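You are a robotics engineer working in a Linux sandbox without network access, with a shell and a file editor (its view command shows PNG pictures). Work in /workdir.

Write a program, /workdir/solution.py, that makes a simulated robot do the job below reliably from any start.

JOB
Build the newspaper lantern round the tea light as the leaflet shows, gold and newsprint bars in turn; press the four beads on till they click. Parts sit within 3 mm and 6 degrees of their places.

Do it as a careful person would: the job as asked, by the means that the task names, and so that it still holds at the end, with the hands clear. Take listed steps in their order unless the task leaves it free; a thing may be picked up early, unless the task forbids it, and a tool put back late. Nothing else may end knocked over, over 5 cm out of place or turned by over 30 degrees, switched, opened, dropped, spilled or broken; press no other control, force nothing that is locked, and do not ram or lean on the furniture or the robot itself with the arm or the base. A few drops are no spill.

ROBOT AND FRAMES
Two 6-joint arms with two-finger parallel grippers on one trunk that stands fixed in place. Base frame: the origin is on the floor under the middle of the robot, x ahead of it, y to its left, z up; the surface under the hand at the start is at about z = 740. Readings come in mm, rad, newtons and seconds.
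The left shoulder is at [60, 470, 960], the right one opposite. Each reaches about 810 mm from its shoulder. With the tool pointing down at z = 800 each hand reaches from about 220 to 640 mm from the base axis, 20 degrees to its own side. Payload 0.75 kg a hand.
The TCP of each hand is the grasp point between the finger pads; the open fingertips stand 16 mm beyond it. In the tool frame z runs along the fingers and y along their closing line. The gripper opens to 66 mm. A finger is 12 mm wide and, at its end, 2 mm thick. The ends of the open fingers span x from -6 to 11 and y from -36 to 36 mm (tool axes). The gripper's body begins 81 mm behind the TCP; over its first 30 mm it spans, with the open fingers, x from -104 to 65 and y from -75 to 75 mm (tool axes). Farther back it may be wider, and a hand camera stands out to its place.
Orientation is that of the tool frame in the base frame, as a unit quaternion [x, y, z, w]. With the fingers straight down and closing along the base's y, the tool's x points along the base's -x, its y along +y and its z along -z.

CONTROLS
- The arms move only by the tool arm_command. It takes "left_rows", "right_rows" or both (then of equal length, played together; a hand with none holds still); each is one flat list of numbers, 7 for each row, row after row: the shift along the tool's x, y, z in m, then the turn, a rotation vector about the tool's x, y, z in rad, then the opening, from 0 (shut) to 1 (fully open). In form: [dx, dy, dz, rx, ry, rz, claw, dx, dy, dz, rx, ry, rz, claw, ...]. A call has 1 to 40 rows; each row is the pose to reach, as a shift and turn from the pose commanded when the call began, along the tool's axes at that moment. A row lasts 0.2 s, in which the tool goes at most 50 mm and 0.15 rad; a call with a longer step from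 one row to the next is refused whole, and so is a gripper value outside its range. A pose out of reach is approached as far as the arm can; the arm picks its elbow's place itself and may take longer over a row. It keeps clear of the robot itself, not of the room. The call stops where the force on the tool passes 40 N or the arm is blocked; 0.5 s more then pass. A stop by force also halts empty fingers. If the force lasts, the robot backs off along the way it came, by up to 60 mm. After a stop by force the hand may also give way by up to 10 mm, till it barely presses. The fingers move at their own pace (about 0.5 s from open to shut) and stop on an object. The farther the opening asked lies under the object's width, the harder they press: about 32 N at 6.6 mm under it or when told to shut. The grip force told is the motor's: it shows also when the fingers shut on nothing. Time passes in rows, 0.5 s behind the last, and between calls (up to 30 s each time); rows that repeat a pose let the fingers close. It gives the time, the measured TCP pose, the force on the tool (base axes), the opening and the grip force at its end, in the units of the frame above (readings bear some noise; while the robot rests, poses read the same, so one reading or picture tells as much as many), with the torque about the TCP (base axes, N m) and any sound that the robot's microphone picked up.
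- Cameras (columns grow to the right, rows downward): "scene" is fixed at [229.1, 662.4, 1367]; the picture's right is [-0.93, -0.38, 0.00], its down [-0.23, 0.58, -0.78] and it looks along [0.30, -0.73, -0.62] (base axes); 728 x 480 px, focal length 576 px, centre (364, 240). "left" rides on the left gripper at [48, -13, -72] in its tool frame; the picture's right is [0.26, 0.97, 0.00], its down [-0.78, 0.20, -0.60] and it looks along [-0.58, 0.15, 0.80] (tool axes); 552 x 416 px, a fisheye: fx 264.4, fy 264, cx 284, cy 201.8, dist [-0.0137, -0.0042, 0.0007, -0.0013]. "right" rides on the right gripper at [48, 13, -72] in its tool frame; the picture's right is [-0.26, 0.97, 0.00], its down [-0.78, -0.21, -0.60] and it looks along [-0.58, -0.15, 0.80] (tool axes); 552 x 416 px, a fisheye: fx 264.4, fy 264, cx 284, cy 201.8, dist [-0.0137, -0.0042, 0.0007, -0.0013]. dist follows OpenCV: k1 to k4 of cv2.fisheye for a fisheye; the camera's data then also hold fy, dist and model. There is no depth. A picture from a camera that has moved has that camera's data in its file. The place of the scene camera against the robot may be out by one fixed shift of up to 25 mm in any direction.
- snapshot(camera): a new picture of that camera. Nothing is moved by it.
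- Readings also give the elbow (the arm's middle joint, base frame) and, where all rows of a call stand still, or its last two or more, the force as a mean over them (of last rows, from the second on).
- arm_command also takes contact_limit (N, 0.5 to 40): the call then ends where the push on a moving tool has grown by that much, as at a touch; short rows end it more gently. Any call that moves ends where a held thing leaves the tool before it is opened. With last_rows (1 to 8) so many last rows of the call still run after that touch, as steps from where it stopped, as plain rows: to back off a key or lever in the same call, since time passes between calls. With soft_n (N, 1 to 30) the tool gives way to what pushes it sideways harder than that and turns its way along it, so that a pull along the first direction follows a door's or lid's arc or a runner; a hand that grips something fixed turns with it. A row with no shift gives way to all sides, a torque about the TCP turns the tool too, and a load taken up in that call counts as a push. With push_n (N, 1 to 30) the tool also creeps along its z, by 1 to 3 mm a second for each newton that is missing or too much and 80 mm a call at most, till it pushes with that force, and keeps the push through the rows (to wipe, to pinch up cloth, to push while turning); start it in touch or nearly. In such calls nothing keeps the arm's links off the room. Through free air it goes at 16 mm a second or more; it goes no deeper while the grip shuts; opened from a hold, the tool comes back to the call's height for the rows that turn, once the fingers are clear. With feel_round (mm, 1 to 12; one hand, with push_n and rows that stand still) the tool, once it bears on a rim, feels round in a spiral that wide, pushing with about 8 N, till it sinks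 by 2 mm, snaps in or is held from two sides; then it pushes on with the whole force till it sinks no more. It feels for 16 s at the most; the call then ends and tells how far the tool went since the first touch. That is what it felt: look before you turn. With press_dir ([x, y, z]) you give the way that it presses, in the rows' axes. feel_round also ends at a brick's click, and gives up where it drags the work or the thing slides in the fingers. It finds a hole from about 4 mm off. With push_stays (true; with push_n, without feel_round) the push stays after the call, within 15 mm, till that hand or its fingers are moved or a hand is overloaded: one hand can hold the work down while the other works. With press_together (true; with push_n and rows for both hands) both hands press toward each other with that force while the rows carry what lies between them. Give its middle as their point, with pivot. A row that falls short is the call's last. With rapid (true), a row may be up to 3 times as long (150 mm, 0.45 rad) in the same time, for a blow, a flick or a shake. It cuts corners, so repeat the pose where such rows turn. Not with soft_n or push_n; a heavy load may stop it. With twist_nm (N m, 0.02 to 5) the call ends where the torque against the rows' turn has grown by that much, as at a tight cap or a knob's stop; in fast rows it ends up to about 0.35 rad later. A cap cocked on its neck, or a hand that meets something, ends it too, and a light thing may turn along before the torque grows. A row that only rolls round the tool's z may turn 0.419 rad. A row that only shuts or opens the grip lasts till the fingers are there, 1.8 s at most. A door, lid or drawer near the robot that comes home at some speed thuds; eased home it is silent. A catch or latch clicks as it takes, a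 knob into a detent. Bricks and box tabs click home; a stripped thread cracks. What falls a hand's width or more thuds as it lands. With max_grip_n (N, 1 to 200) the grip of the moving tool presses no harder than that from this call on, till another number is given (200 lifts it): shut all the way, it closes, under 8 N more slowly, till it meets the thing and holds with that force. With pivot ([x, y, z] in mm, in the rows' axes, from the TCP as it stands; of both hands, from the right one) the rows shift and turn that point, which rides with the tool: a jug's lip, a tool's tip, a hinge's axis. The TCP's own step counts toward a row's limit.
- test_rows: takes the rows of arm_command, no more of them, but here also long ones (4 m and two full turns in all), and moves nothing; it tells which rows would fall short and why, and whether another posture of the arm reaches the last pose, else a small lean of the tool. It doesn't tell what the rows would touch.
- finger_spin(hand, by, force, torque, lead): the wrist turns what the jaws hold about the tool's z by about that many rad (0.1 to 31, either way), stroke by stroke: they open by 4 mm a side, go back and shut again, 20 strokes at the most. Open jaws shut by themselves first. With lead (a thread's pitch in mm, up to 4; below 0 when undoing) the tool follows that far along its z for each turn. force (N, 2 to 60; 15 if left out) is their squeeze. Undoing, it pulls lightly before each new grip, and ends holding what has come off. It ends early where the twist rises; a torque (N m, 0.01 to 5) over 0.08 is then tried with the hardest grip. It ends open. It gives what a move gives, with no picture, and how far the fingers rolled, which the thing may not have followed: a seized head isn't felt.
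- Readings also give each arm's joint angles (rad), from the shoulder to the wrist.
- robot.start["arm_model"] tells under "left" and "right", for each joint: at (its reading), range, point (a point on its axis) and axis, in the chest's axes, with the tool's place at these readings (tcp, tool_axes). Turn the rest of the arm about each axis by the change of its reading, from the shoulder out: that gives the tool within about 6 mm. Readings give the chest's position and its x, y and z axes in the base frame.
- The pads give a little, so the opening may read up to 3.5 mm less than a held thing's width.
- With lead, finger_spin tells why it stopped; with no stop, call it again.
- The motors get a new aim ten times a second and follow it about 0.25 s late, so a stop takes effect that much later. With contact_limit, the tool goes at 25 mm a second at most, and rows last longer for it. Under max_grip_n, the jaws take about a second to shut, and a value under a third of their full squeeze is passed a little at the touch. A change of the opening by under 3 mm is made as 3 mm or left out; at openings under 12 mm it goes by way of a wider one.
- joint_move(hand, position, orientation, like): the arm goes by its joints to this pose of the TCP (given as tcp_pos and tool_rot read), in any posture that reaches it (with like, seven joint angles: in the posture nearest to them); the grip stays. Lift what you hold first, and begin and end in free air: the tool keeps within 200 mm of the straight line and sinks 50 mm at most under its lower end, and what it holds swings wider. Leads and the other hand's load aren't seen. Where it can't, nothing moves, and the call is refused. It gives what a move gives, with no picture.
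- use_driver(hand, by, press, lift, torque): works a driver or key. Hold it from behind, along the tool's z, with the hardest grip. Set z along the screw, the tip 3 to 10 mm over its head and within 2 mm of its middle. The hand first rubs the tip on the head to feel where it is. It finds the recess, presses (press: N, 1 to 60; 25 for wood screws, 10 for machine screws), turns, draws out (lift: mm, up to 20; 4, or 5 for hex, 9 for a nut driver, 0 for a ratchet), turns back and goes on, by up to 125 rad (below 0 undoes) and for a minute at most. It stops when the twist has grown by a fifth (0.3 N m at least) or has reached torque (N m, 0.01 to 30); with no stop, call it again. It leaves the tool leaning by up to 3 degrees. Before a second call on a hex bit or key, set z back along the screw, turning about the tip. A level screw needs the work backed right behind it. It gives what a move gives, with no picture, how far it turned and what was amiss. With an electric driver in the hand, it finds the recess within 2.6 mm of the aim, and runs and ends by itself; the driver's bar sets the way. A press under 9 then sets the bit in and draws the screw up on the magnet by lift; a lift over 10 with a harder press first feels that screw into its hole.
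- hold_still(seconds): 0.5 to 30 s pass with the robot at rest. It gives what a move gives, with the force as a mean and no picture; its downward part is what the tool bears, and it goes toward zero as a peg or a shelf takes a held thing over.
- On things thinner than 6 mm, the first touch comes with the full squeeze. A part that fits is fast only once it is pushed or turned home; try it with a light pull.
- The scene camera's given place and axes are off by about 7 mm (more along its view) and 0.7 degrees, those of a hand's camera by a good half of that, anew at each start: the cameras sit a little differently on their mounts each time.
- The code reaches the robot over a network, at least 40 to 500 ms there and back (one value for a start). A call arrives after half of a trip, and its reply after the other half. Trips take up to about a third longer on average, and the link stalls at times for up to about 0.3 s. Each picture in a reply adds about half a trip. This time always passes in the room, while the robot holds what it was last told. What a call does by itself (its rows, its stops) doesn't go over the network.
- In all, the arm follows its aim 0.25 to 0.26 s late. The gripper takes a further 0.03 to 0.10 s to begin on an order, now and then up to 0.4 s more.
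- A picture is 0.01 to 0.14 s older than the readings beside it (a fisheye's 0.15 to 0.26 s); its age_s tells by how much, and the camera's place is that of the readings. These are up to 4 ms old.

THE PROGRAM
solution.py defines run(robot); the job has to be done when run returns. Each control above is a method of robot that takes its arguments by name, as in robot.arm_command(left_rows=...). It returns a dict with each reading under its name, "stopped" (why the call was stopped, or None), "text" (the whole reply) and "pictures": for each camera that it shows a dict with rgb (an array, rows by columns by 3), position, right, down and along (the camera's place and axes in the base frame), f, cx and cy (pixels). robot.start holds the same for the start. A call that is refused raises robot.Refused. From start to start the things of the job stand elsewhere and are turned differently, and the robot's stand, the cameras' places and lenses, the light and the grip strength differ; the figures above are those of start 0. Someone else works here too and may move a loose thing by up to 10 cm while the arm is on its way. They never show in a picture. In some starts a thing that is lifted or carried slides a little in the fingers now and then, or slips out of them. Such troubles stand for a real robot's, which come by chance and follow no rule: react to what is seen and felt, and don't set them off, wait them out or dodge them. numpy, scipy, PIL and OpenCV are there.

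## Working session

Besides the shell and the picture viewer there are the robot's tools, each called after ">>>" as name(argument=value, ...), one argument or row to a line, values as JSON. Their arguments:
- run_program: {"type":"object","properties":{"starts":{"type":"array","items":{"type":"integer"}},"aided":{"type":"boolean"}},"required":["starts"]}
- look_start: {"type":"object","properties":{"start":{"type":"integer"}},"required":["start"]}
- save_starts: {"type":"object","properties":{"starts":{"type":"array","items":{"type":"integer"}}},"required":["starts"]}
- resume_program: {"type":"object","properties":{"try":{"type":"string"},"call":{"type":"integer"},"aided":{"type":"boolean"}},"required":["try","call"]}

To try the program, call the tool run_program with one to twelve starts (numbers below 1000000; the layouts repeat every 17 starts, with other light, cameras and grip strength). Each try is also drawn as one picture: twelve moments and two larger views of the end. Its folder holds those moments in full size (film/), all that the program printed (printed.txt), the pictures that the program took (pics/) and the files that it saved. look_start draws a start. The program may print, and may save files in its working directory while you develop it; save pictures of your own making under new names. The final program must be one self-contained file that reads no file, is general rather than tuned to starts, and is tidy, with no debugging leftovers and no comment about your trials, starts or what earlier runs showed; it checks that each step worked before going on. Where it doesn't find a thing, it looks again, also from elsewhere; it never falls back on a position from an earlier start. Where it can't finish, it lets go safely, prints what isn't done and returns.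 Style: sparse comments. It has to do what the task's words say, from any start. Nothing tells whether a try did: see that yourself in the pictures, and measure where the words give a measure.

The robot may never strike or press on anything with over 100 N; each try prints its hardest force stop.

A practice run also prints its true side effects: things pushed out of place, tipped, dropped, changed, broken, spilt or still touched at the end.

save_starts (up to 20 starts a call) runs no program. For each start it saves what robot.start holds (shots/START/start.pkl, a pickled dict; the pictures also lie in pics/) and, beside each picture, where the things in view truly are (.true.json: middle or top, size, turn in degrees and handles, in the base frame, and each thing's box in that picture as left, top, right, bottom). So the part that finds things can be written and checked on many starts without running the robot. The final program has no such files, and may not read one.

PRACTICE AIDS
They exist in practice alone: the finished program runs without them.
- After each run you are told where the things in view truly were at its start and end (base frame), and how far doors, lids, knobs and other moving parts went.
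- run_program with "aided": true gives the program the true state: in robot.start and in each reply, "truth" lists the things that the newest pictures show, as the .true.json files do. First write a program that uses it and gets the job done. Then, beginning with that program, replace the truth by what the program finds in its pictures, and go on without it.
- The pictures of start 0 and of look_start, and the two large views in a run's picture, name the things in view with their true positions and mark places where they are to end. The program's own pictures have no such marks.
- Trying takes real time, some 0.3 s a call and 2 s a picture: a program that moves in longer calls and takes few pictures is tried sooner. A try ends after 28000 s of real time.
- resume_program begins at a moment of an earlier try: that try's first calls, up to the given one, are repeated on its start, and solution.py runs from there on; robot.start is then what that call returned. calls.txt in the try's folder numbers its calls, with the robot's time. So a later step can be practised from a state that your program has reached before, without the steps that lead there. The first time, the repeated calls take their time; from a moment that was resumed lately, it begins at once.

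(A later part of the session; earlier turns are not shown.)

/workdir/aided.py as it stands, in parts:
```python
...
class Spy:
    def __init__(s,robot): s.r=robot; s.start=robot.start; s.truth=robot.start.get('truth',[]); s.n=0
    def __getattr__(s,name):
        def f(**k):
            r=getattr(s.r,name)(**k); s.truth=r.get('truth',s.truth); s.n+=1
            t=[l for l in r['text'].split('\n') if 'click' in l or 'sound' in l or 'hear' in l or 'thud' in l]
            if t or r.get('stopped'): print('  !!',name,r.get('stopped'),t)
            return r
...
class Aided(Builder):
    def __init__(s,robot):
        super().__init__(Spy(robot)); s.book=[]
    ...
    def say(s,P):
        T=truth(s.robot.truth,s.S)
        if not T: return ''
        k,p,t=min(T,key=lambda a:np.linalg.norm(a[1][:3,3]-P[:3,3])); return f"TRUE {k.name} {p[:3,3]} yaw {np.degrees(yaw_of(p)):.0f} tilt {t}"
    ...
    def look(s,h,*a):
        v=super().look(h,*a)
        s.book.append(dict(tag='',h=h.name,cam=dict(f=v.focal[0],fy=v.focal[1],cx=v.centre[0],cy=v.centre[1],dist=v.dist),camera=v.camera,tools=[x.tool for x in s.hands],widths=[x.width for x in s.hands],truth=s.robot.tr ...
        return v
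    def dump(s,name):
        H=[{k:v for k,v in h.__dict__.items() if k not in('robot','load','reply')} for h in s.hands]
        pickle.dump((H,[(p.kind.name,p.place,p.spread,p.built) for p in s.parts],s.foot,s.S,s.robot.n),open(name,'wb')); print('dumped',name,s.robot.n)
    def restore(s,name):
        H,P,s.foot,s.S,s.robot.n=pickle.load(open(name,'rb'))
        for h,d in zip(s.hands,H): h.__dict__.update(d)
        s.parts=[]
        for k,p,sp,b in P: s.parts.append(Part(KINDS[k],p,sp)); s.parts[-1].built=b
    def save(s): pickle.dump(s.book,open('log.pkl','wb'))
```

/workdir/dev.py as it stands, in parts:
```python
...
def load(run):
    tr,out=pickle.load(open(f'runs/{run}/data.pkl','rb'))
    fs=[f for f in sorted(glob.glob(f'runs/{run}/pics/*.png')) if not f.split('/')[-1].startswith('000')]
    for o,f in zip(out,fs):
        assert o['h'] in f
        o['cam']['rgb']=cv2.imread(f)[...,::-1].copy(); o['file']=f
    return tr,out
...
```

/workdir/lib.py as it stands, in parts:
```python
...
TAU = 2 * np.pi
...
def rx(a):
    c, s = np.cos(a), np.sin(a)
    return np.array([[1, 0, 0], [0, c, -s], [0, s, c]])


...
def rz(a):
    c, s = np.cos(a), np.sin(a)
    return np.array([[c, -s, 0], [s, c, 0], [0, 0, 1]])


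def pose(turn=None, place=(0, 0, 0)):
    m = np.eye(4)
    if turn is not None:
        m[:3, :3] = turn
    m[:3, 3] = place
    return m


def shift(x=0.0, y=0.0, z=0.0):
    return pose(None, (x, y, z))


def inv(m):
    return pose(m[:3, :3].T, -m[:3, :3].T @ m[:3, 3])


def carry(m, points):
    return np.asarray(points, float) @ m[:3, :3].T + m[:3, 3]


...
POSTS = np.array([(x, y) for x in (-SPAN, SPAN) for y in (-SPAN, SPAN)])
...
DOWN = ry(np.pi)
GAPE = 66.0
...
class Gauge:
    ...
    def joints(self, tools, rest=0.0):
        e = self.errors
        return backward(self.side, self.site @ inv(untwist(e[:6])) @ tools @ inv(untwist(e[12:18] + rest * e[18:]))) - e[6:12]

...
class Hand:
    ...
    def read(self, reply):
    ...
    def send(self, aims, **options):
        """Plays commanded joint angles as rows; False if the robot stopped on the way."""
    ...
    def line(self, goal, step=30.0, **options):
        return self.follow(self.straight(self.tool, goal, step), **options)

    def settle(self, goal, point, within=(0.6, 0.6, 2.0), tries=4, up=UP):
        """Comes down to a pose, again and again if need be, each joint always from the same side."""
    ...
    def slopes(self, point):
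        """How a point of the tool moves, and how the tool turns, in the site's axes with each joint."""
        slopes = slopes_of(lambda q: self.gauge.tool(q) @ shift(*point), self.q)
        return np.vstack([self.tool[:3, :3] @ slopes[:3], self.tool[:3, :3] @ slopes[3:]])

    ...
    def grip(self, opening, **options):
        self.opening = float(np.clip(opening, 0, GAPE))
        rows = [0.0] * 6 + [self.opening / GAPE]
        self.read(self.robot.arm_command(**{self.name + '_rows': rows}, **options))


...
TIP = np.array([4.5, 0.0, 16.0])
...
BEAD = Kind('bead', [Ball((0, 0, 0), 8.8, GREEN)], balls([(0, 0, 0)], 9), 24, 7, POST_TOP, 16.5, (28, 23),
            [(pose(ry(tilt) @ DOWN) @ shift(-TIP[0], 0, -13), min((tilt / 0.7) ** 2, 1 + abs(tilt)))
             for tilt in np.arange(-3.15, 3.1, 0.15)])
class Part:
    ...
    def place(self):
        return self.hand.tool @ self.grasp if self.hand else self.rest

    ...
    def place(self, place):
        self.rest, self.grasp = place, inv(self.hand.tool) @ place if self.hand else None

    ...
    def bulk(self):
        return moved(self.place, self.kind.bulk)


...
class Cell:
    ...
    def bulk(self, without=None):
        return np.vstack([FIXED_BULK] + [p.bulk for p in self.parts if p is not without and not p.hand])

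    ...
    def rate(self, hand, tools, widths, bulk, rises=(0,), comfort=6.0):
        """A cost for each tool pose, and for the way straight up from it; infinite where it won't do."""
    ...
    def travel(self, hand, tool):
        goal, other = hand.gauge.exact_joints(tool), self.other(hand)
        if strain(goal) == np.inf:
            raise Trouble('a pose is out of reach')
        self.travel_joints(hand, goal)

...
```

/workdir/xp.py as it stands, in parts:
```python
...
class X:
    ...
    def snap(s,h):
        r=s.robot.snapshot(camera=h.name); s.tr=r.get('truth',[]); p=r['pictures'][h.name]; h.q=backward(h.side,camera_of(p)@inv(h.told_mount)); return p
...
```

```bash
cd /workdir && grep -E "=====|^time|entered|placed|TROUBLE|!!|shut|offset|vantage" runs/017_start0/printed.txt | sed 's/np.float64//g' | awk '{gsub(/[0-9]{10,}/,""); print}' | cut -c1-150; ls runs/017_start0/pics | wc -l; grep -c settle runs/017_start0/printed.txt; head -20 runs/017_start0/calls.txt | cut -c1-200
```

```text
===== tea light [(1.1)] right [-141.   53.    0.] [ 0.    0.    8.91  0.   -0.4   0.  ]
TROUBLE a tea light is not where it was
time 8.
===== tea light [(1.7)] left [-96. 121.   0.] [0.   0.   8.91 0.   0.4  0.  ]
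  shut 35.5 [ 0.56  0.79  0.78 -0.12  0.5   0.08]
  vantage 1.58 [ 0.45  0.86  1.28  1.1   0.92 -0.92]
  offset ((0.), (13.))
  entered 0. 3. 4.5
  offset ((0.), (9.))
  entered 0. 2. 4.5
  placed ((0.), (-0.))
time 95.
===== gold bar [(2.1), (0.7), (0.8), (0.9)] right [-88. -18.   7.] [-9.    0.   -3.55  0.   -0.3   0.  ]
  shut 4.8 [ 0.32 -0.71 -0.98 -0.16  0.02  0.2 ]
  vantage 1.69 [ 1.13  0.61  2.   -2.36  0.9  -1.06]
  offset ((1.), (76.))
  offset ((0.), (75.))
  entered 1. 62. 73.0
  placed ((0.), (-0.))
time 176.
===== gold bar [(8.2), (5.3), (3.1)] right [ -95. -105.    7.] [ 0.    0.   -1.48  0.   -0.8   0.  ]
  shut 4.8 [-0.11 -0.31  0.16  0.01 -0.16 -0.19]
  vantage 1.77 [0.46 0.85 0.96 0.94 1.11 1.05]
  offset ((3.), (78.))
  offset ((1.), (77.))
  offset ((2.), (79.))
  entered 1. 63. 73.0
  placed ((0.), (0.))
time 345.
===== newsprint bar [(0.8), (0.5), (1.9), (0.5)] right [ -95. -255.    7.] [ 0.    0.   -3.55  0.    0.3   0.  ]
  shut 4.8 [ 0.82  0.15 -0.1   0.24  0.33 -0.19]
  vantage 2.31 [ 0.37  0.74  1.36  1.34  1.16 -0.28]
  offset ((0.), (63.))
  entered 1. 47. 59.0
  placed ((1.), (0.))
time 464.
===== newsprint bar [(0.8), (3.8), (2.0)] left [ 65. 133.   7.] [ 0.    0.   -3.09  0.   -0.4   0.  ]
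  shut 4.8 [-1.1   0.34  0.25  0.2  -0.2   0.17]
  vantage 2.78 [ 0.45  0.8   0.95  0.81  1.21 -1.48]
  offset ((0.), (62.))
  entered 0. 47. 59.0
  placed ((0.), (0.))
time 563.
===== gold bar [(2.2), (0.8)] left [-95. 205.   7.] [ 0.    0.   -3.09  0.    0.4   0.  ]
  shut 4.8 [-0.38  0.46 -0.28  0.04 -0.08 -0.03]
  vantage 1.87 [ 1.28  0.5   1.94 -1.77  0.79 -2.18]
  offset ((0.), (52.))
  entered 0. 35. 45.0
  placed ((0.), (-0.))
time 650.
===== gold bar [(5.9)] left [-34. 147.   7.] [ 0.    0.   -1.16  0.   -0.9   0.  ]
  shut 4.8 [-0.63  0.3   2.17  0.09  0.11  0.04]
  vantage 1.89 [0.46 0.81 1.07 0.9  1.05 1.01]
  offset ((1.), (48.))
  offset ((1.), (48.))
  entered 0. 35. 45.0
  placed ((0.), (0.))
time 741.
===== newsprint bar [(0.5), (1.9)] right [ -95. -155.    7.] [ 0.    0.   -3.55  0.    0.3   0.  ]
  shut 4.8 [ 0.1   0.65 -0.27  0.02  0.16  0.33]
  vantage 2.26 [0.43 0.81 1.48 1.71 1.1  0.16]
  offset ((2.), (36.))
  offset ((1.), (34.))
  offset ((2.), (36.))
  entered 0. 20. 31.0
  placed ((1.), (-0.))
time 864.
===== newsprint bar [(1.9)] left [-92. 284.   5.] [ 0.    0.   -3.09  0.    0.4   0.  ]
  shut 4.8 [-1.4  -0.09  0.88  0.27  0.14 -0.3 ]
  vantage 2.33 [ 0.43  0.64  1.34  1.02  1.02 -0.77]
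  offset ((0.), (38.))
  entered 0. 22. 31.0
  placed ((0.), (0.))
time 965.
===== crown [(1.9)] left [ 33. 253.   4.] [32.5   0.   -1.39  0.31  0.31 -1.55]
  shut 3.2 [-0.42  0.19  1.09 -0.57 -0.01  0.64]
  vantage 1.4 [ 0.46  0.89  0.93  0.93  1.21 -2.54]
  offset ((4.), (18.))
  offset ((0.), (23.))
  entered 0. 8. 17.0
  placed ((1.), (0.))
time 1084.
===== bead [(0.5), (0.6), (0.9), (1.4)] right [  56. -277.    7.] [ 0.45  0.   -2.97  0.   -0.15  0.  ]
  shut 16.5 [ 0.01 -0.1  -0.05 -0.29  0.17  0.18]
  vantage 0.82 [0.52 0.77 1.38 1.45 1.05 1.11]
  offset ((1.), (14.))
  entered 1. 6. 9.0
  placed ((0.), (2.))
time 1176.
===== bead [(0.9), (1.5), (1.5)] left [-157.  -23.    7.] [ 0.89  0.   -2.87  0.   -0.3   0.  ]
  shut 16.5 [ 1.72  0.16  0.48  0.17 -0.04 -0.26]
  vantage 1.2 [0.47 0.68 1.51 1.37 1.05 1.09]
  offset ((0.), (13.))
  entered 0. 4. 9.0
  placed ((1.), (1.))
time 1286.
===== bead [(1.6), (1.6)] right [ 113. -193.    7.] [ 1.3   0.   -2.7   0.   -0.45  0.  ]
  shut 16.3 [ 0.15  0.78 -0.13  0.   -0.32  0.17]
  vantage 1.2 [ 0.53  0.74  1.11  0.86  0.84 -1.26]
  offset ((0.), (12.))
  entered 1. 4. 9.0
  placed ((0.), (2.))
time 1402.
===== bead [(4.0)] right [ 108. -141.    7.] [-1.69  0.   -2.48  0.    0.6   0.  ]
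  shut 16.3 [ 0.16  0.51  0.34  0.09 -0.17  0.2 ]
  vantage 0.56 [ 0.35  0.85  1.06  1.05  1.14 -0.76]
  offset ((0.), (15.))
  entered 0. 4. 9.0
  placed ((0.), (2.))
time 1541.
338
92
1 0.9 s joint_move
2 3.1 s arm_command
3 4.3 s arm_command
4 4.6 s snapshot
5 6.0 s arm_command
6 6.2 s snapshot
7 6.7 s snapshot
8 8.0 s joint_move
9 10.6 s arm_command
10 11.7 s arm_command
11 12.1 s snapshot
12 13.4 s arm_command
13 13.7 s snapshot
14 14.2 s snapshot
15 18.1 s arm_command
16 21.9 s arm_command
17 22.1 s snapshot
18 28.1 s arm_command
19 33.5 s arm_command
20 33.8 s snapshot
```

View /workdir/runs/017_start0/film.png

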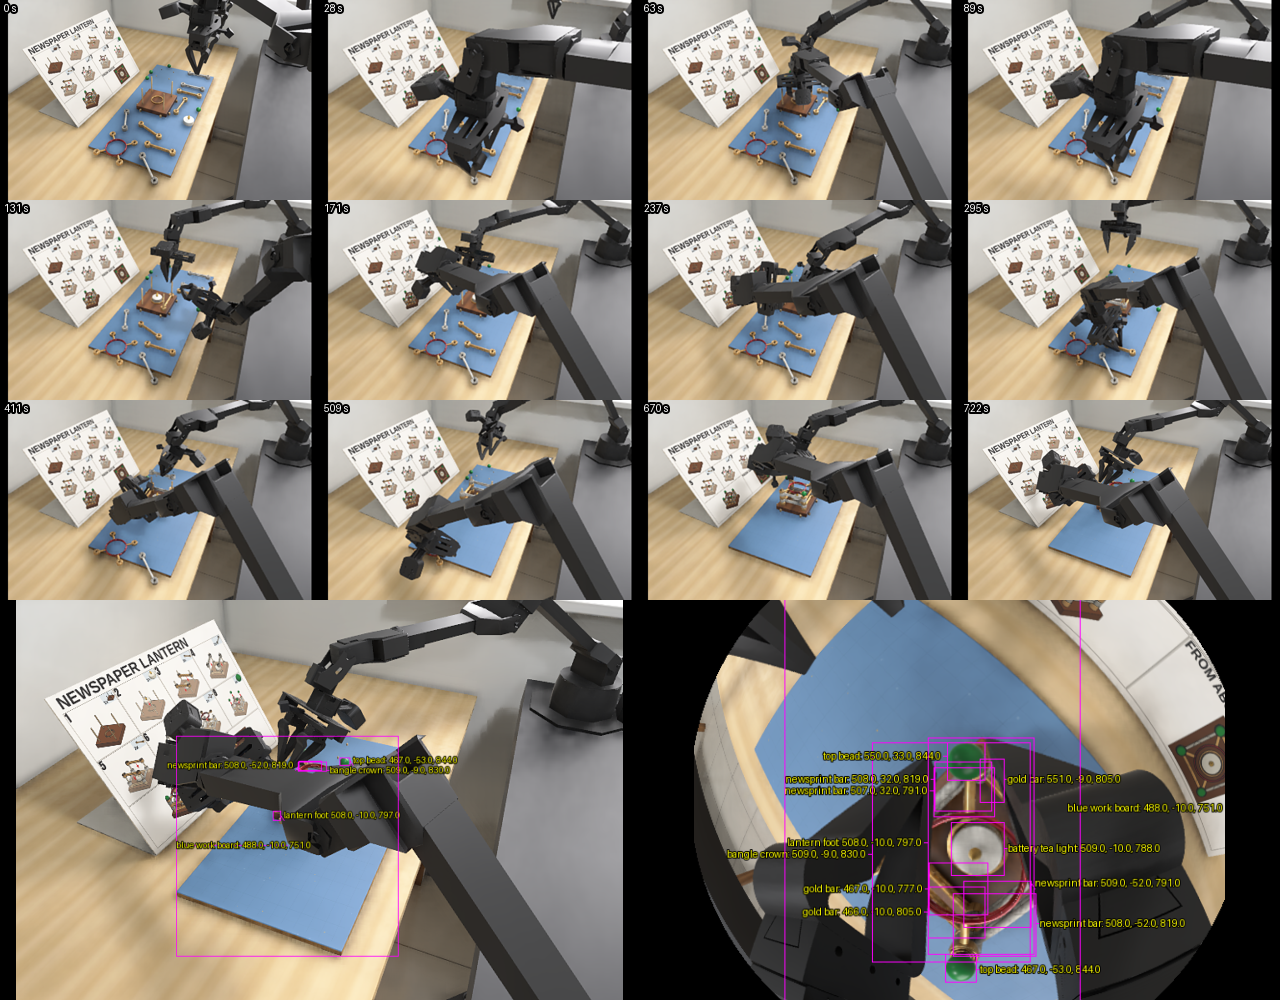

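```bash
cd /workdir
python - <<'E'
s=open('/workdir/aided.py').read()
s=s.replace("""    def __init__(s,robot): s.r=robot; s.start=robot.start; s.truth=robot.start.get('truth',[]); s.n=0
""","""    def __init__(s,robot):
        s.r=robot; s.start=robot.start; s.truth=robot.start.get('truth',[]); s.n=0; s.times=[]; s.clock=robot.start.get('time_s',0); s.last=time.time()
        if s.clock!=0 or 'left_width' not in s.start: s.start=pickle.load(open('/workdir/shots/0/start.pkl','rb'))
""")
s=s.replace("r=getattr(s.r,name)(**k); s.truth","t0=time.time(); r=getattr(s.r,name)(**k); s.times.append((name,time.time()-t0,t0-s.last,r.get('time_s'))); s.last=time.time(); s.truth")
s=s.replace("pickle.dump(s.book,open('log.pkl','wb'))","pickle.dump(s.book,open('log.pkl','wb')); pickle.dump(s.robot.times,open('times.pkl','wb'))")
open('/workdir/aided.py','w').write(s)
E
cat > solution.py <<'E'
import sys; sys.path.insert(0,'/workdir')
from aided import *
def run(robot):
    b=Aided(robot); b.restore('/workdir/runs/017_start0/state6_0.pkl')
    try:
        for n,(x,y) in enumerate(POSTS[::-1]):
            bead=min(b.parts,key=lambda p:np.linalg.norm(p.place[:3,3]-(x,y,91)))
            top=carry(b.foot,(x,y,0))+[0,0,bead.place[2,3]+9]
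            cands=[(a,l) for a in np.arange(24)*TAU/24 for l in np.arange(-.8,.81,.1)]
            tools=np.array([pose(rz(a)@rx(l)@DOWN,top)@shift(*-TIP) for a,l in cands])
            costs=[b.rate(h,tools,(0,),b.bulk(bead),(-3,15))+np.array([l*l*2 for a,l in cands]) for h in b.hands]
            i,j=np.unravel_index(np.argmin(costs),np.shape(costs)); h=b.hands[i]; g=tools[j]
            print('=====',x,y,h.name,cands[j],np.min(costs),h.gauge.joints(g))
            h.opening=GAPE; b.travel(h,shift(z=30)@g); b.look(h); h.opening=0; h.line(shift(z=12)@g,5)
            h.settle(shift(z=2)@g,TIP,(1.5,.6,1.2)); h.line(shift(z=-1)@g,2)
            a=h.aim.copy(); tau=-h.slopes(TIP)[2]/1000; F0=np.array(h.reply[h.name+'_wrist_force'])
            for f in (3,6,9,12,15,18,22,26,30):
                ok=h.send([a+tau*f/np.array([200,200,200,60,60,20])]*2)
                print(f,carry(h.tool,TIP)-top,np.array(h.reply[h.name+'_wrist_force'])-F0,b.say(bead.place))
                if 'click' in h.reply['text'] or not ok: print(h.reply['text'],h.reply.keys()); break
            h.send([(a+h.aim)/2,a]); h.line(shift(z=30)@g,8); b.look(h); print(b.say(bead.place))
    finally: b.save()
E
```

```text
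(no output)
```

>>> resume_program(
  try="017_start0",
  call=405,
  aided=true,
)

```text
start 0: the program ran to its end; ended at 855 s after 79 calls; force stops 2, the hardest at 40 N; side effects: none; picture: runs/018_start0/film.png
truly, at the start (base frame, mm): battery tea light middle [367.0, 43.0, 770.0], turned -70.0 degrees; gold bar middle [474.0, 137.0, 759.0], turned 159.0 degrees; gold bar middle [420.0, -28.0, 759.0], turned 85.0 degrees; newsprint bar middle [573.0, 123.0, 759.0], turned 114.0 degrees; newsprint bar middle [413.0, -165.0, 759.0], turned 0.0 degrees; gold bar middle [413.0, 195.0, 759.0], turned 0.0 degrees; gold bar middle [413.0, -115.0, 759.0], turned 0.0 degrees; newsprint bar middle [416.0, 274.0, 757.0], turned 139.0 degrees; newsprint bar middle [413.0, -265.0, 759.0], turned 0.0 degrees; bangle crown middle [541.0, 243.0, 756.0], turned -94.0 degrees; top bead middle [564.0, -287.0, 760.0], turned 38.0 degrees; top bead middle [351.0, -33.0, 760.0], turned 141.0 degrees; top bead middle [621.0, -203.0, 760.0], turned -69.0 degrees; top bead middle [616.0, -151.0, 760.0], turned -47.0 degrees; lantern foot middle [508.0, -10.0, 797.0], turned -90.0 degrees; blue work board middle [488.0, -10.0, 751.0], turned -90.0 degrees
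truly, at the end (base frame, mm): battery tea light middle [508.0, -10.0, 788.0], turned 30.0 degrees; gold bar middle [550.0, -10.0, 805.0], turned 90.0 degrees; gold bar middle [466.0, -10.0, 777.0], turned 90.0 degrees; newsprint bar middle [508.0, 32.0, 791.0], turned 180.0 degrees; newsprint bar middle [508.0, -52.0, 819.0], turned 180.0 degrees; gold bar middle [466.0, -10.0, 805.0], turned 90.0 degrees; gold bar middle [550.0, -10.0, 777.0], turned 90.0 degrees; newsprint bar middle [507.0, 32.0, 819.0], turned 0.0 degrees; newsprint bar middle [508.0, -52.0, 791.0], turned 180.0 degrees; bangle crown middle [507.0, -10.0, 830.0], turned -90.0 degrees; top bead middle [466.0, -53.0, 843.0], turned 51.0 degrees; top bead middle [466.0, 32.0, 843.0], turned 171.0 degrees; top bead middle [550.0, -53.0, 843.0], turned -77.0 degrees; top bead middle [550.0, 31.0, 844.0], turned -67.0 degrees; lantern foot middle [508.0, -10.0, 797.0], turned -90.0 degrees; blue work board middle [488.0, -10.0, 751.0], turned -90.0 degrees
t_grip_force: 1.6
left_joint angles: [0.822, 0.799, 0.0, 0.986, 0.035, 1.138, -1.518]
left_elbow: [234.0, 282.1, 1127.1]
right_tcp_pos: [326.1, -402.4, 1009.5]
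right_tool_rot: [0.003, 1.0, 0.003, 0.016]
right_wrist_force: [2.8, 1.0, 1.9]
right_moment: [-0.15, 0.25, 0.01]
right_width: 0.0
right_grip_force: 0.1
right_joint angles: [0.251, -0.284, 0.0, 2.04, -0.002, 1.353, 0.257]
right_elbow: [33.9, -477.3, 1265.1]
left joints allow a turn about the tool's z of: [1.396, -4.538]
chest position: [-0.1, 0.0, 960.0]
chest axes: [[1.0, 0.0, 0.0], [0.0, 1.0, 0.0], [0.0, 0.0, 1.0]]
stops so far: 2, the hardest at 40 N
stopped in row 2 (left hand): the force on the tool passed its limit at 40 N (the readings are from after the stop); the commanded pose is now the measured one dict_keys(['stopped', 'text', 'time_s', 'left_tcp_pos', 'left_tool_rot', 'left_wrist_force', 'left_moment', 'left_width', 'left_grip_force', 'left_joint angles', 'left_elbow', 'right_tcp_pos', 'right_tool_rot', 'right_wrist_force', 'right_moment', 'right_width', 'right_grip_force', 'right_joint angles', 'right_elbow', "left joints allow a turn about the tool's z of", 'chest position', 'chest axes', 'stops so far', 'stopped in row 2 (left hand)', 'truth', 'pictures'])
  look left [ 0.8  -0.72 -0.03  0.01  0.03 -0.  ] 0.95 129
TRUE bead [-42.  42.  90.] yaw 171 tilt 0
===== -42.0 -42.0 right (np.float64(0.0), np.float64(0.19999999999999973)) 0.1027911281143106 [0.76 0.79 1.   0.14 1.16 0.74]
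  look right [ 0.45  0.09  0.5   0.19 -0.07 -0.04] 0.92 149
    settle [ 0.82 -0.73 -1.84]
    settle [-0.19 -1.43 -1.97]
    settle [-0.25 -0.54 -1.42]
    settle [ 0.41  0.61 -0.7 ]
3 [-0.58  0.24  0.45] [-13.4 -11.2  -0.3] TRUE bead [-42. -42.  91.] yaw 58 tilt 1
6 [-1.01 -0.88  0.54] [-16.2 -14.2   0.9] TRUE bead [-42. -43.  91.] yaw 57 tilt 0
9 [-1.22 -0.98  0.13] [-2.1 -2.   9.2] TRUE bead [-42. -43.  91.] yaw 57 tilt 1
12 [-1.73 -1.42 -0.05] [-14.7 -13.3   7. ] TRUE bead [-42. -43.  91.] yaw 57 tilt 2
15 [-1.94 -1.75 -0.41] [-4.2 -4.3 13.9] TRUE bead [-42. -43.  90.] yaw 57 tilt 3
18 [-2.47 -2.99 -0.69] [-22.9 -21.9  11.4] TRUE bead [-42. -43.  90.] yaw 56 tilt 7
22 [-2.39 -3.91 -1.79] [-5.  -4.5 22.6] TRUE bead [-42. -43.  89.] yaw 52 tilt 8
26 [-2.51 -4.23 -2.04] [-2.8 -4.2 26.5] TRUE bead [-42. -43.  89.] yaw 51 tilt 9
30 [-2.62 -4.52 -2.34] [-3.9 -3.5 31.1] TRUE bead [-42. -43.  89.] yaw 51 tilt 11
  look right [ 0.27  0.3   0.02 -0.09 -0.09  0.07] 0.96 129
TRUE bead [-42. -43.  90.] yaw 51 tilt 10
```

```bash
cd /workdir; d=$(ls -d runs/018*); cat $d/printed.txt | cut -c1-220 | head -120; python -c "
import pickle,glob
T=pickle.load(open(glob.glob('runs/018*/times.pkl')[0],'rb')); last=None
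for n,a,b,t in T[:45]: print(n,round(a,2),round(b,2),None if last is None else round(t-last,1)); last=t"
```

```text
===== 42.0 42.0 left (np.float64(4.1887902047863905), np.float64(0.4999999999999998)) 0.5820964232169383 [ 0.76  0.84  0.99 -0.12  0.82 -1.23]
  look left [-0.06 -0.46 -0.12  0.09 -0.1  -0.05] 0.83 143
    settle [ 0.36 -0.23 -0.05]
3 [ 0.43 -0.42  0.8 ] [-6.7  5.1  3.1] TRUE bead [42. 43. 91.] yaw -60 tilt 0
6 [ 0.31 -0.32  0.55] [-2.8  1.4  6.8] TRUE bead [42. 43. 91.] yaw -60 tilt 1
9 [-0.72 -0.14 -0.25] [ 0.2 -2.2 11.3] TRUE bead [41. 43. 90.] yaw -60 tilt 5
12 [-1.11  0.18 -1.08] [  9.6 -11.4  18.3] TRUE bead [41. 43. 89.] yaw -60 tilt 8
15 [-1.52  0.47 -1.26] [-1.3 -1.2 17.9] TRUE bead [41. 43. 89.] yaw -61 tilt 10
18 [-4.68  2.83 -3.53] [-0.8 -2.3 25.5] TRUE bead [41. 43. 89.] yaw -61 tilt 10
22 [-11.11   7.21 -27.43] [ 7.3 -9.3 20.2] TRUE bead [42. 43. 89.] yaw -60 tilt 0
26 [-11.08   7.74 -27.63] [ 1.1 -2.6 22.9] TRUE bead [42. 43. 89.] yaw -60 tilt 0
30 [-11.07   8.06 -27.71] [ 10.4 -12.   27.4] TRUE bead [42. 43. 89.] yaw -60 tilt 0
  look left [ 0.17 -0.23  0.15 -0.11  0.01  0.02] 0.69 78
TRUE bead [43. 42. 91.] yaw -67 tilt 0
===== 42.0 -42.0 right (np.float64(5.497787143782138), np.float64(0.3999999999999997)) 0.41824517369456754 [0.71 0.82 0.98 0.02 0.88 1.5 ]
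  look right [ 0.56 -0.45 -0.82 -0.13  0.12 -0.13] 0.92 159
    settle [-0.16  0.81 -1.75]
    settle [-0.03 -0.75 -0.49]
3 [0.95 0.26 0.01] [-3.5 -5.1  1.8] TRUE bead [ 43. -42.  91.] yaw -77 tilt 0
  !! arm_command None ['heard: snap']
6 [ 0.11 -0.14 -1.26] [6.9 3.7 7.9] TRUE bead [ 42. -42.  90.] yaw -77 tilt 2
9 [-0.02 -0.34 -1.46] [4.6 2.1 8.2] TRUE bead [ 42. -42.  90.] yaw -77 tilt 1
12 [ 0.   -0.4  -1.55] [ 5.3  2.8 11.5] TRUE bead [ 42. -42.  90.] yaw -77 tilt 1
15 [-0.13 -0.55 -1.73] [ 1.  -0.4 14.4] TRUE bead [ 42. -42.  89.] yaw -77 tilt 2
18 [-0.36 -0.63 -2.11] [ 1.  -0.1 16.7] TRUE bead [ 42. -42.  89.] yaw -77 tilt 2
22 [-0.59 -0.88 -2.29] [ 1.3 -0.4 20.3] TRUE bead [ 42. -43.  89.] yaw -77 tilt 2
  !! arm_command stopped in row 2 (right hand): the force on the tool passed its limit at 40 N (the readings are from after the stop); the commanded pose is now the measured one []
26 [-1.29 -1.64 -0.6 ] [-18.2 -15.9  -8.9] TRUE bead [ 42. -42.  90.] yaw -77 tilt 0
time_s: 779.1
left_tcp_pos: [325.9, 401.2, 1007.0]
left_tool_rot: [-0.002, 1.0, -0.005, 0.014]
left_wrist_force: [-1.3, 0.1, -1.3]
left_moment: [0.02, -0.2, 0.01]
left_width: 0.0
left_grip_force: 22.5
left_joint angles: [0.251, -0.281, 0.0, 2.046, 0.003, 1.346, 0.251]
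left_elbow: [35.1, 476.0, 1265.0]
right_tcp_pos: [544.2, -53.3, 869.5]
right_tool_rot: [0.382, 0.897, 0.202, 0.091]
right_wrist_force: [-12.7, -10.6, -1.2]
right_moment: [0.17, -0.3, -0.01]
right_width: 0.0
right_grip_force: 0.0
right_joint angles: [0.705, 0.826, 0.0, 0.983, 0.023, 0.887, 1.499]
right_elbow: [257.9, -301.0, 1120.1]
right joints allow a turn about the tool's z of: [1.571, -4.538]
chest position: [-0.1, 0.0, 960.0]
chest axes: [[1.0, 0.0, 0.0], [0.0, 1.0, 0.0], [0.0, 0.0, 1.0]]
stops so far: 1, the hardest at 40 N
stopped in row 2 (right hand): the force on the tool passed its limit at 40 N (the readings are from after the stop); the commanded pose is now the measured one dict_keys(['stopped', 'text', 'time_s', 'left_tcp_pos', 'le
  look right [-0.09  0.4   0.53 -0.07 -0.03  0.02] 0.89 114
TRUE bead [ 42. -42.  90.] yaw -77 tilt 0
===== -42.0 42.0 left (np.float64(3.926990816987241), np.float64(0.19999999999999973)) 0.18625455192363738 [ 0.82  0.8   0.98  0.03  1.14 -1.51]
  look left [ 0.17 -0.26 -0.26  0.11 -0.02 -0.03] 0.79 147
    settle [-2.29 -0.63 -1.22]
    settle [-0.76 -0.96 -1.39]
    settle [ 0.43 -0.42 -1.16]
    settle [ 0.94 -0.02 -1.34]
3 [ 0.27  0.27 -0.13] [-17.2  18.1  -3.8] TRUE bead [-41.  41.  89.] yaw 171 tilt 2
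  !! arm_command None ['heard: snap']
6 [ 0.23  0.28 -0.4 ] [-10.   10.3   2.3] TRUE bead [-41.  41.  89.] yaw 171 tilt 0
9 [-0.04  0.64 -0.5 ] [-14.8  15.2   3.2] TRUE bead [-41.  42.  89.] yaw 171 tilt 1
12 [-0.15  0.65 -0.5 ] [ 0.  -1.1 11.7] TRUE bead [-41.  42.  89.] yaw 171 tilt 1
15 [ 0.13  0.79 -0.97] [-1.2 -0.5 13.4] TRUE bead [-41.  42.  89.] yaw 171 tilt 1
18 [-0.26  1.13 -0.95] [-15.5  14.3  12.4] TRUE bead [-42.  42.  89.] yaw 171 tilt 1
22 [-0.41  1.36 -1.05] [-9.8  9.4 17.7] TRUE bead [-42.  42.  89.] yaw 171 tilt 1
  !! arm_command stopped in row 2 (left hand): the force on the tool passed its limit at 40 N (the readings are from after the stop); the commanded pose is now the measured one []
26 [-0.96  1.15 -0.08] [-17.1  17.3 -14.8] TRUE bead [-42.  42.  90.] yaw 171 tilt 0
time_s: 814.5
left_tcp_pos: [458.5, 31.0, 867.9]
left_tool_rot: [0.913, 0.392, 0.022, 0.108]
left_wrist_force: [-5.6, 6.3, -1.3]
left_moment: [-0.17, -0.24, -0.02]
left_width: 0.4
left_grip_force: 1.6
left_joint angles: [0.822, 0.799, 0.0, 0.986, 0.035, 1.138, -1.518]
left_elbow: [234.0, 282.1, 1127.1]
right_tcp_pos: [326.1, -402.4, 1009.5]
right_tool_rot: [0.003, 1.0, 0.003, 0.016]
right_wrist_force: [2.8, 1.0, 1.9]
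right_moment: [-0.15, 0.25, 0.01]
right_width: 0.0
right_grip_force: 0.1
right_joint angles: [0.251, -0.284, 0.0, 2.04, -0.002, 1.353, 0.257]
right_elbow: [33.9, -477.3, 1265.1]
left joints allow a turn about the tool's z of: [1.396, -4.538]
chest position: [-0.1, 0.0, 960.0]
chest axes: [[1.0, 0.0, 0.0], [0.0, 1.0, 0.0], [0.0, 0.0, 1.0]]
stops so far: 2, the hardest at 40 N
stopped in row 2 (left hand): the force on the tool passed its limit at 40 N (the readings are from after the stop); the commanded pose is now the measured one dict_keys(['stopped', 'text', 'time_s', 'left_tcp_pos', 'lef
  look left [ 0.8  -0.72 -0.03  0.01  0.03 -0.  ] 0.95 129
TRUE bead [-42.  42.  90.] yaw 171 tilt 0
===== -42.0 -42.0 right (np.float64(0.0), np.float64(0.19999999999999973)) 0.1027911281143106 [0.76 0.79 1.   0.14 1.16 0.74]
  look right [ 0.45  0.09  0.5   0.19 -0.07 -0.04] 0.92 149
    settle [ 0.82 -0.73 -1.84]
    settle [-0.19 -1.43 -1.97]
    settle [-0.25 -0.54 -1.42]
    settle [ 0.41  0.61 -0.7 ]
3 [-0.58  0.24  0.45] [-13.4 -11.2  -0.3] TRUE bead [-42. -42.  91.] yaw 58 tilt 1
6 [-1.01 -0.88  0.54] [-16.2 -14.2   0.9] TRUE bead [-42. -43.  91.] yaw 57 tilt 0
9 [-1.22 -0.98  0.13] [-2.1 -2.   9.2] TRUE bead [-42. -43.  91.] yaw 57 tilt 1
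12 [-1.73 -1.42 -0.05] [-14.7 -13.3   7. ] TRUE bead [-42. -43.  91.] yaw 57 tilt 2
15 [-1.94 -1.75 -0.41] [-4.2 -4.3 13.9] TRUE bead [-42. -43.  90.] yaw 57 tilt 3
18 [-2.47 -2.99 -0.69] [-22.9 -21.9  11.4] TRUE bead [-42. -43.  90.] yaw 56 tilt 7
22 [-2.39 -3.91 -1.79] [-5.  -4.5 22.6] TRUE bead [-42. -43.  89.] yaw 52 tilt 8
26 [-2.51 -4.23 -2.04] [-2.8 -4.2 26.5] TRUE bead [-42. -43.  89.] yaw 51 tilt 9
30 [-2.62 -4.52 -2.34] [-3.9 -3.5 31.1] TRUE bead [-42. -43.  89.] yaw 51 tilt 11
  look right [ 0.27  0.3   0.02 -0.09 -0.09  0.07] 0.96 129
TRUE bead [-42. -43.  90.] yaw 51 tilt 10
arm_command 5.55 0.13 None
arm_command 4.25 0.0 3.9Traceback (most recent call last):
  File "<string>", line 4, in <module>
    for n,a,b,t in T[:45]: print(n,round(a,2),round(b,2),None if last is None else round(t-last,1)); last=t
                                                                                         ~^~~~~
TypeError: unsupported operand type(s) for -: 'NoneType' and 'float'
```

```bash
cd /workdir && cat > tm.py <<'E'
import pickle,glob,sys,numpy as np
T=pickle.load(open(glob.glob(f'runs/{sys.argv[1]}*/times.pkl')[0],'rb')); last=None; A=[]
for n,a,b,t in T:
    if t is not None and last is not None: A.append((n,a,b,t-last))
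    else: A.append((n,a,b,0))
    last=t or last
for k in set(a[0] for a in A):
    B=np.array([a[1:] for a in A if a[0]==k]); print(k,len(B),'real',B[:,0].sum().round(),'compute before',B[:,1].sum().round(),'sim',B[:,2].sum().round(), np.polyfit(B[:,2],B[:,0],1).round(2) if B[:,2].std()>0 else B[:,0].mean())
E
python tm.py 018; ls -la --time-style=full-iso runs/018_start0/pics | sed -n '4,8p;$p'; ls -la --time-style=full-iso runs/018_start0/ runs/017_start0/pics | sed -n '1,20p'; nproc; uptime; ps aux --sort=-%cpu | head -5
```

```text
joint_move 2 real 4.0 compute before 0.0 sim 4.0 [-4.51  9.65]
arm_command 69 real 1064.0 compute before 1.0 sim 123.0 [-3.5  21.66]
snapshot 8 real 14.0 compute before 0.0 sim 0.0 1.789277821779251
-rw-r--r-- 1 agent agent    273 1970-01-01 00:00:00.000000000 +0000 456_left.json
-rw-r--r-- 1 agent agent 302926 1970-01-01 00:00:00.000000000 +0000 456_left.png
-rw-r--r-- 1 agent agent    274 1970-01-01 00:00:00.000000000 +0000 459_left.json
-rw-r--r-- 1 agent agent 290266 1970-01-01 00:00:00.000000000 +0000 459_left.png
-rw-r--r-- 1 agent agent    274 1970-01-01 00:00:00.000000000 +0000 475_left.json
-rw-r--r-- 1 agent agent 284311 1970-01-01 00:00:00.000000000 +0000 538_right.png
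runs/017_start0/pics:
total 49572
drwxr-xr-x 2 agent agent  12288 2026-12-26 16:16:47.516327491 +0000 .
drwxr-xr-x 4 agent agent   4096 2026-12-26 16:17:24.429867943 +0000 ..
-rw-r--r-- 1 agent agent    274 1970-01-01 00:00:00.000000000 +0000 000_left.json
-rw-r--r-- 1 agent agent 298183 1970-01-01 00:00:00.000000000 +0000 000_left.png
-rw-r--r-- 1 agent agent    275 1970-01-01 00:00:00.000000000 +0000 000_right.json
-rw-r--r-- 1 agent agent 294518 1970-01-01 00:00:00.000000000 +0000 000_right.png
-rw-r--r-- 1 agent agent    195 1970-01-01 00:00:00.000000000 +0000 000_scene.json
-rw-r--r-- 1 agent agent 468119 1970-01-01 00:00:00.000000000 +0000 000_scene.png
-rw-r--r-- 1 agent agent    274 1970-01-01 00:00:00.000000000 +0000 004_left.json
-rw-r--r-- 1 agent agent 291004 1970-01-01 00:00:00.000000000 +0000 004_left.png
-rw-r--r-- 1 agent agent    274 1970-01-01 00:00:00.000000000 +0000 007_left.json
-rw-r--r-- 1 agent agent 294001 1970-01-01 00:00:00.000000000 +0000 007_left.png
-rw-r--r-- 1 agent agent    274 1970-01-01 00:00:00.000000000 +0000 008_left.json
-rw-r--r-- 1 agent agent 294358 1970-01-01 00:00:00.000000000 +0000 008_left.png
-rw-r--r-- 1 agent agent    274 1970-01-01 00:00:00.000000000 +0000 013_right.json
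-rw-r--r-- 1 agent agent 290209 1970-01-01 00:00:00.000000000 +0000 013_right.png
-rw-r--r-- 1 agent agent    276 1970-01-01 00:00:00.000000000 +0000 015_right.json
-rw-r--r-- 1 agent agent 292749 1970-01-01 00:00:00.000000000 +0000 015_right.png
2
 17:01:06 up  3:05,  0 users,  load average: 0.00, 0.00, 0.00
USER       PID %CPU %MEM    VSZ   RSS TTY      STAT START   TIME COMMAND
root         1  0.2  0.3  64904 12892 ?        S<Ll 13:56   0:28 /process_api --firecracker-init --addr 0.0.0.0:2024 --max-ws-buffer-size 32768 --block-local-connections --log-vsock-port 5002 --control-vsock-port 5001 --listen-vsock-port 2024 --tcp-readiness-only --auth-required
root      1477  0.2  0.0      0     0 ?        I    14:32   0:19 [kdamond.0]
root      2582  0.0  0.0      0     0 ?        I    15:42   0:00 [kworker/1:0-virtio_vsock]
```

```bash
cd /workdir && python -c "
import pickle,glob
T=pickle.load(open(glob.glob('runs/018*/times.pkl')[0],'rb')); last=0
print(' | '.join(f'{n[0]} {a:.0f}/{0 if t is None else t-l:.1f}' for (n,a,b,t),l in zip(T[1:],[next((x[3] for x in T[:i+1][::-1] if x[3]),0) for i in range(len(T))])))"
```

```text
a 4/3.9 | s 2/0.0 | a 1/2.1 | a 2/2.1 | a 3/1.2 | a 14/1.3 | a 9/1.2 | a 15/1.2 | a 31/1.2 | a 29/1.3 | a 19/1.1 | a 17/1.2 | a 9/1.2 | a 12/1.2 | a 16/1.2 | a 21/2.2 | s 2/0.0 | a 6/5.6 | a 4/5.2 | s 2/0.0 | a 2/2.1 | a 3/2.1 | a 19/2.0 | a 5/1.3 | a 19/1.2 | a 14/1.3 | a 27/1.2 | a 28/1.2 | a 28/1.2 | a 27/1.2 | a 19/1.2 | a 25/1.3 | a 2/1.3 | a 2/1.5 | s 2/0.0 | j 2/1.8 | a 5/5.0 | a 7/5.1 | s 2/0.0 | a 2/1.9 | a 6/1.9 | a 14/2.1 | a 16/1.9 | a 22/2.1 | a 26/1.2 | a 24/1.1 | a 27/1.3 | a 21/1.2 | a 20/1.2 | a 27/1.2 | a 23/1.2 | a 25/1.3 | a 24/1.1 | a 12/1.2 | a 2/1.6 | s 2/0.0 | j 2/1.7 | a 7/5.1 | a 7/5.0 | s 2/0.0 | a 2/1.9 | a 7/2.0 | a 21/2.0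 | a 16/1.9 | a 12/2.1 | a 1/1.2 | a 8/1.2 | a 18/1.1 | a 24/1.2 | a 31/1.2 | a 29/1.2 | a 30/1.3 | a 21/1.2 | a 31/1.2 | a 29/1.2 | a 25/1.3 | a 2/1.6 | s 2/0.0
```

```bash
cd /workdir
cat > solution.py <<'E'
import sys; sys.path.insert(0,'/workdir')
from aided import *
def run(robot):
    b=Aided(robot); b.restore('/workdir/runs/017_start0/state6_0.pkl')
    try:
        for n,(x,y) in enumerate(POSTS[::-1]):
            bead=min(b.parts,key=lambda p:np.linalg.norm(p.place[:3,3]-(x,y,91)))
            seat=b.foot@shift(x,y,91+(1.5 if n%2 else 0))
            tools=(seat@BEAD.turns)[:,None]@BEAD.grips
            costs=[b.rate(h,tools,(18,23),b.bulk(bead),(0,15))+BEAD.fees for h in b.hands]
            i,j,k=np.unravel_index(np.argmin(costs),np.shape(costs)); h=b.hands[i]; g=tools[j,k]; c=carry(inv(g),seat[:3,3])
            print('=====',x,y,h.name,np.min(costs),h.gauge.joints(g),np.arccos(-g[2,2]))
            h.opening=27; b.travel(h,shift(z=25)@g); b.look(h)
            h.settle(g,c,(1,.7,1.2),3); h.grip(0); print('shut',h.width,b.say(bead.place))
            a=h.aim.copy(); tau=-h.slopes(c)[2]/1000; F0=np.array(h.reply[h.name+'_wrist_force']); p0=carry(h.tool,c)
            for f in (6,10,14,18):
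                ok=h.send([a+tau*f/np.array([200,200,200,60,60,20])])
                print(f,carry(h.tool,c)-p0,np.array(h.reply[h.name+'_wrist_force'])-F0,h.width,b.say(bead.place))
                if 'snap' in h.reply['text'] or not ok: break
            h.send([a]); h.grip(24); h.line(shift(z=30)@g,8); print(b.say(bead.place))
    finally: b.save()
E
```

```text
(no output)
```

>>> resume_program(
  try="017_start0",
  call=405,
  aided=true,
)

```text
start 0: the program ran to its end; ended at 815 s after 45 calls; force stops 0; side effects: none; picture: runs/019_start0/film.png
truly, at the start (base frame, mm): battery tea light middle [367.0, 43.0, 770.0], turned -70.0 degrees; gold bar middle [474.0, 137.0, 759.0], turned 159.0 degrees; gold bar middle [420.0, -28.0, 759.0], turned 85.0 degrees; newsprint bar middle [573.0, 123.0, 759.0], turned 114.0 degrees; newsprint bar middle [413.0, -165.0, 759.0], turned 0.0 degrees; gold bar middle [413.0, 195.0, 759.0], turned 0.0 degrees; gold bar middle [413.0, -115.0, 759.0], turned 0.0 degrees; newsprint bar middle [416.0, 274.0, 757.0], turned 139.0 degrees; newsprint bar middle [413.0, -265.0, 759.0], turned 0.0 degrees; bangle crown middle [541.0, 243.0, 756.0], turned -94.0 degrees; top bead middle [564.0, -287.0, 760.0], turned 38.0 degrees; top bead middle [351.0, -33.0, 760.0], turned 141.0 degrees; top bead middle [621.0, -203.0, 760.0], turned -69.0 degrees; top bead middle [616.0, -151.0, 760.0], turned -47.0 degrees; lantern foot middle [508.0, -10.0, 797.0], turned -90.0 degrees; blue work board middle [488.0, -10.0, 751.0], turned -90.0 degrees
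truly, at the end (base frame, mm): battery tea light middle [507.0, -10.0, 788.0], turned 31.0 degrees; gold bar middle [550.0, -10.0, 805.0], turned 90.0 degrees; gold bar middle [466.0, -10.0, 777.0], turned 90.0 degrees; newsprint bar middle [507.0, 32.0, 791.0], turned 180.0 degrees; newsprint bar middle [507.0, -52.0, 819.0], turned -180.0 degrees; gold bar middle [466.0, -9.0, 805.0], turned 90.0 degrees; gold bar middle [550.0, -10.0, 777.0], turned 90.0 degrees; newsprint bar middle [508.0, 31.0, 819.0], turned 0.0 degrees; newsprint bar middle [508.0, -52.0, 791.0], turned -180.0 degrees; bangle crown middle [507.0, -10.0, 830.0], turned -90.0 degrees; top bead middle [465.0, -52.0, 843.0], turned 64.0 degrees; top bead middle [466.0, 32.0, 844.0], turned 160.0 degrees; top bead middle [550.0, -52.0, 843.0], turned -96.0 degrees; top bead middle [550.0, 32.0, 843.0], turned -57.0 degrees; lantern foot middle [508.0, -10.0, 797.0], turned -90.0 degrees; blue work board middle [488.0, -10.0, 751.0], turned -90.0 degrees
===== 42.0 42.0 left 1.3612649664922014 [ 0.75  0.87  0.95 -0.09  0.86 -2.83] 0.4500064991042046
  look left [ 0.17  0.32  0.36  0.05 -0.12  0.03] 0.96 225
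    settle [ 0.11 -0.54 -0.24]
shut 16.1 TRUE bead [42. 42. 91.] yaw -57 tilt 0
6 [-0.2   0.2  -0.22] [ 5.6 -6.3  6.7] 16.1 TRUE bead [42. 43. 91.] yaw -57 tilt 0
  !! arm_command None ['heard: snap']
10 [-0.47  0.45 -2.21] [ 14.3 -13.8  13.6] 16.1 TRUE bead [42. 43. 90.] yaw -56 tilt 1
TRUE bead [42. 43. 90.] yaw -56 tilt 0
===== 42.0 -42.0 right 0.8381079303219661 [ 0.67  0.85  0.99  0.19  0.85 -0.45] 0.45000341694195534
  look right [ 0.5  -0.54 -0.22 -0.03  0.    0.01] 0.93 99
    settle [ 0.29  0.01 -0.65]
shut 16.1 TRUE bead [ 43. -41.  91.] yaw -93 tilt 0
6 [-0.14 -0.18 -0.51] [10.9  7.4  6.7] 16.1 TRUE bead [ 42. -41.  90.] yaw -94 tilt 1
  !! arm_command None ['heard: snap']
10 [-1.15 -1.31 -4.01] [-2.3 -2.6  3.9] 16.1 TRUE bead [ 42. -42.  90.] yaw -96 tilt 1
TRUE bead [ 42. -42.  90.] yaw -96 tilt 0
===== -42.0 42.0 left 0.5230604665971128 [ 0.74  0.82  1.    0.29  1.11 -0.89] 0.3000002905123998
  look left [ 0.56  0.44 -0.61  0.2   0.05 -0.11] 0.9 132
    settle [-0.67  0.24 -1.17]
shut 16.5 TRUE bead [-43.  42.  91.] yaw 171 tilt 1
6 [ 0.04  0.62 -2.16] [ 8.7 -7.5  7.4] 16.1 TRUE bead [-43.  42.  91.] yaw 160 tilt 0
10 [ 0.05  0.81 -2.27] [-4.6  4.1  6.8] 16.0 TRUE bead [-43.  42.  90.] yaw 160 tilt 0
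14 [-0.02  1.24 -2.43] [-13.3  10.4   9.7] 16.0 TRUE bead [-43.  43.  91.] yaw 160 tilt 0
18 [-0.    1.53 -2.54] [-9.3  6.9 14. ] 16.0 TRUE bead [-43.  43.  90.] yaw 160 tilt 0
TRUE bead [-42.  42.  91.] yaw 161 tilt 0
===== -42.0 -42.0 right 0.04651013537703197 [ 0.82  0.8   1.01 -0.02  1.13  0.06] 0.15000498265529916
  look right [ 0.07  0.14 -0.25 -0.06  0.02  0.02] 0.84 132
    settle [ 0.53  0.   -0.19]
shut 16.3 TRUE bead [-42. -42.  91.] yaw 60 tilt 0
6 [-0.2  -0.16 -0.69] [-5.  -4.6  5.6] 16.3 TRUE bead [-42. -42.  91.] yaw 60 tilt 0
10 [-0.34 -0.19 -1.08] [ 4.4  5.2 10.5] 16.3 TRUE bead [-43. -42.  90.] yaw 61 tilt 1
14 [-1.61 -1.51 -5.27] [ 5.   4.4 12.9] 16.3 TRUE bead [-43. -42.  89.] yaw 68 tilt 8
18 [-2.01 -1.83 -6.04] [10.2 12.9 18.7] 16.1 TRUE bead [-43. -42.  89.] yaw 68 tilt 9
TRUE bead [-43. -42.  90.] yaw 64 tilt 2
```

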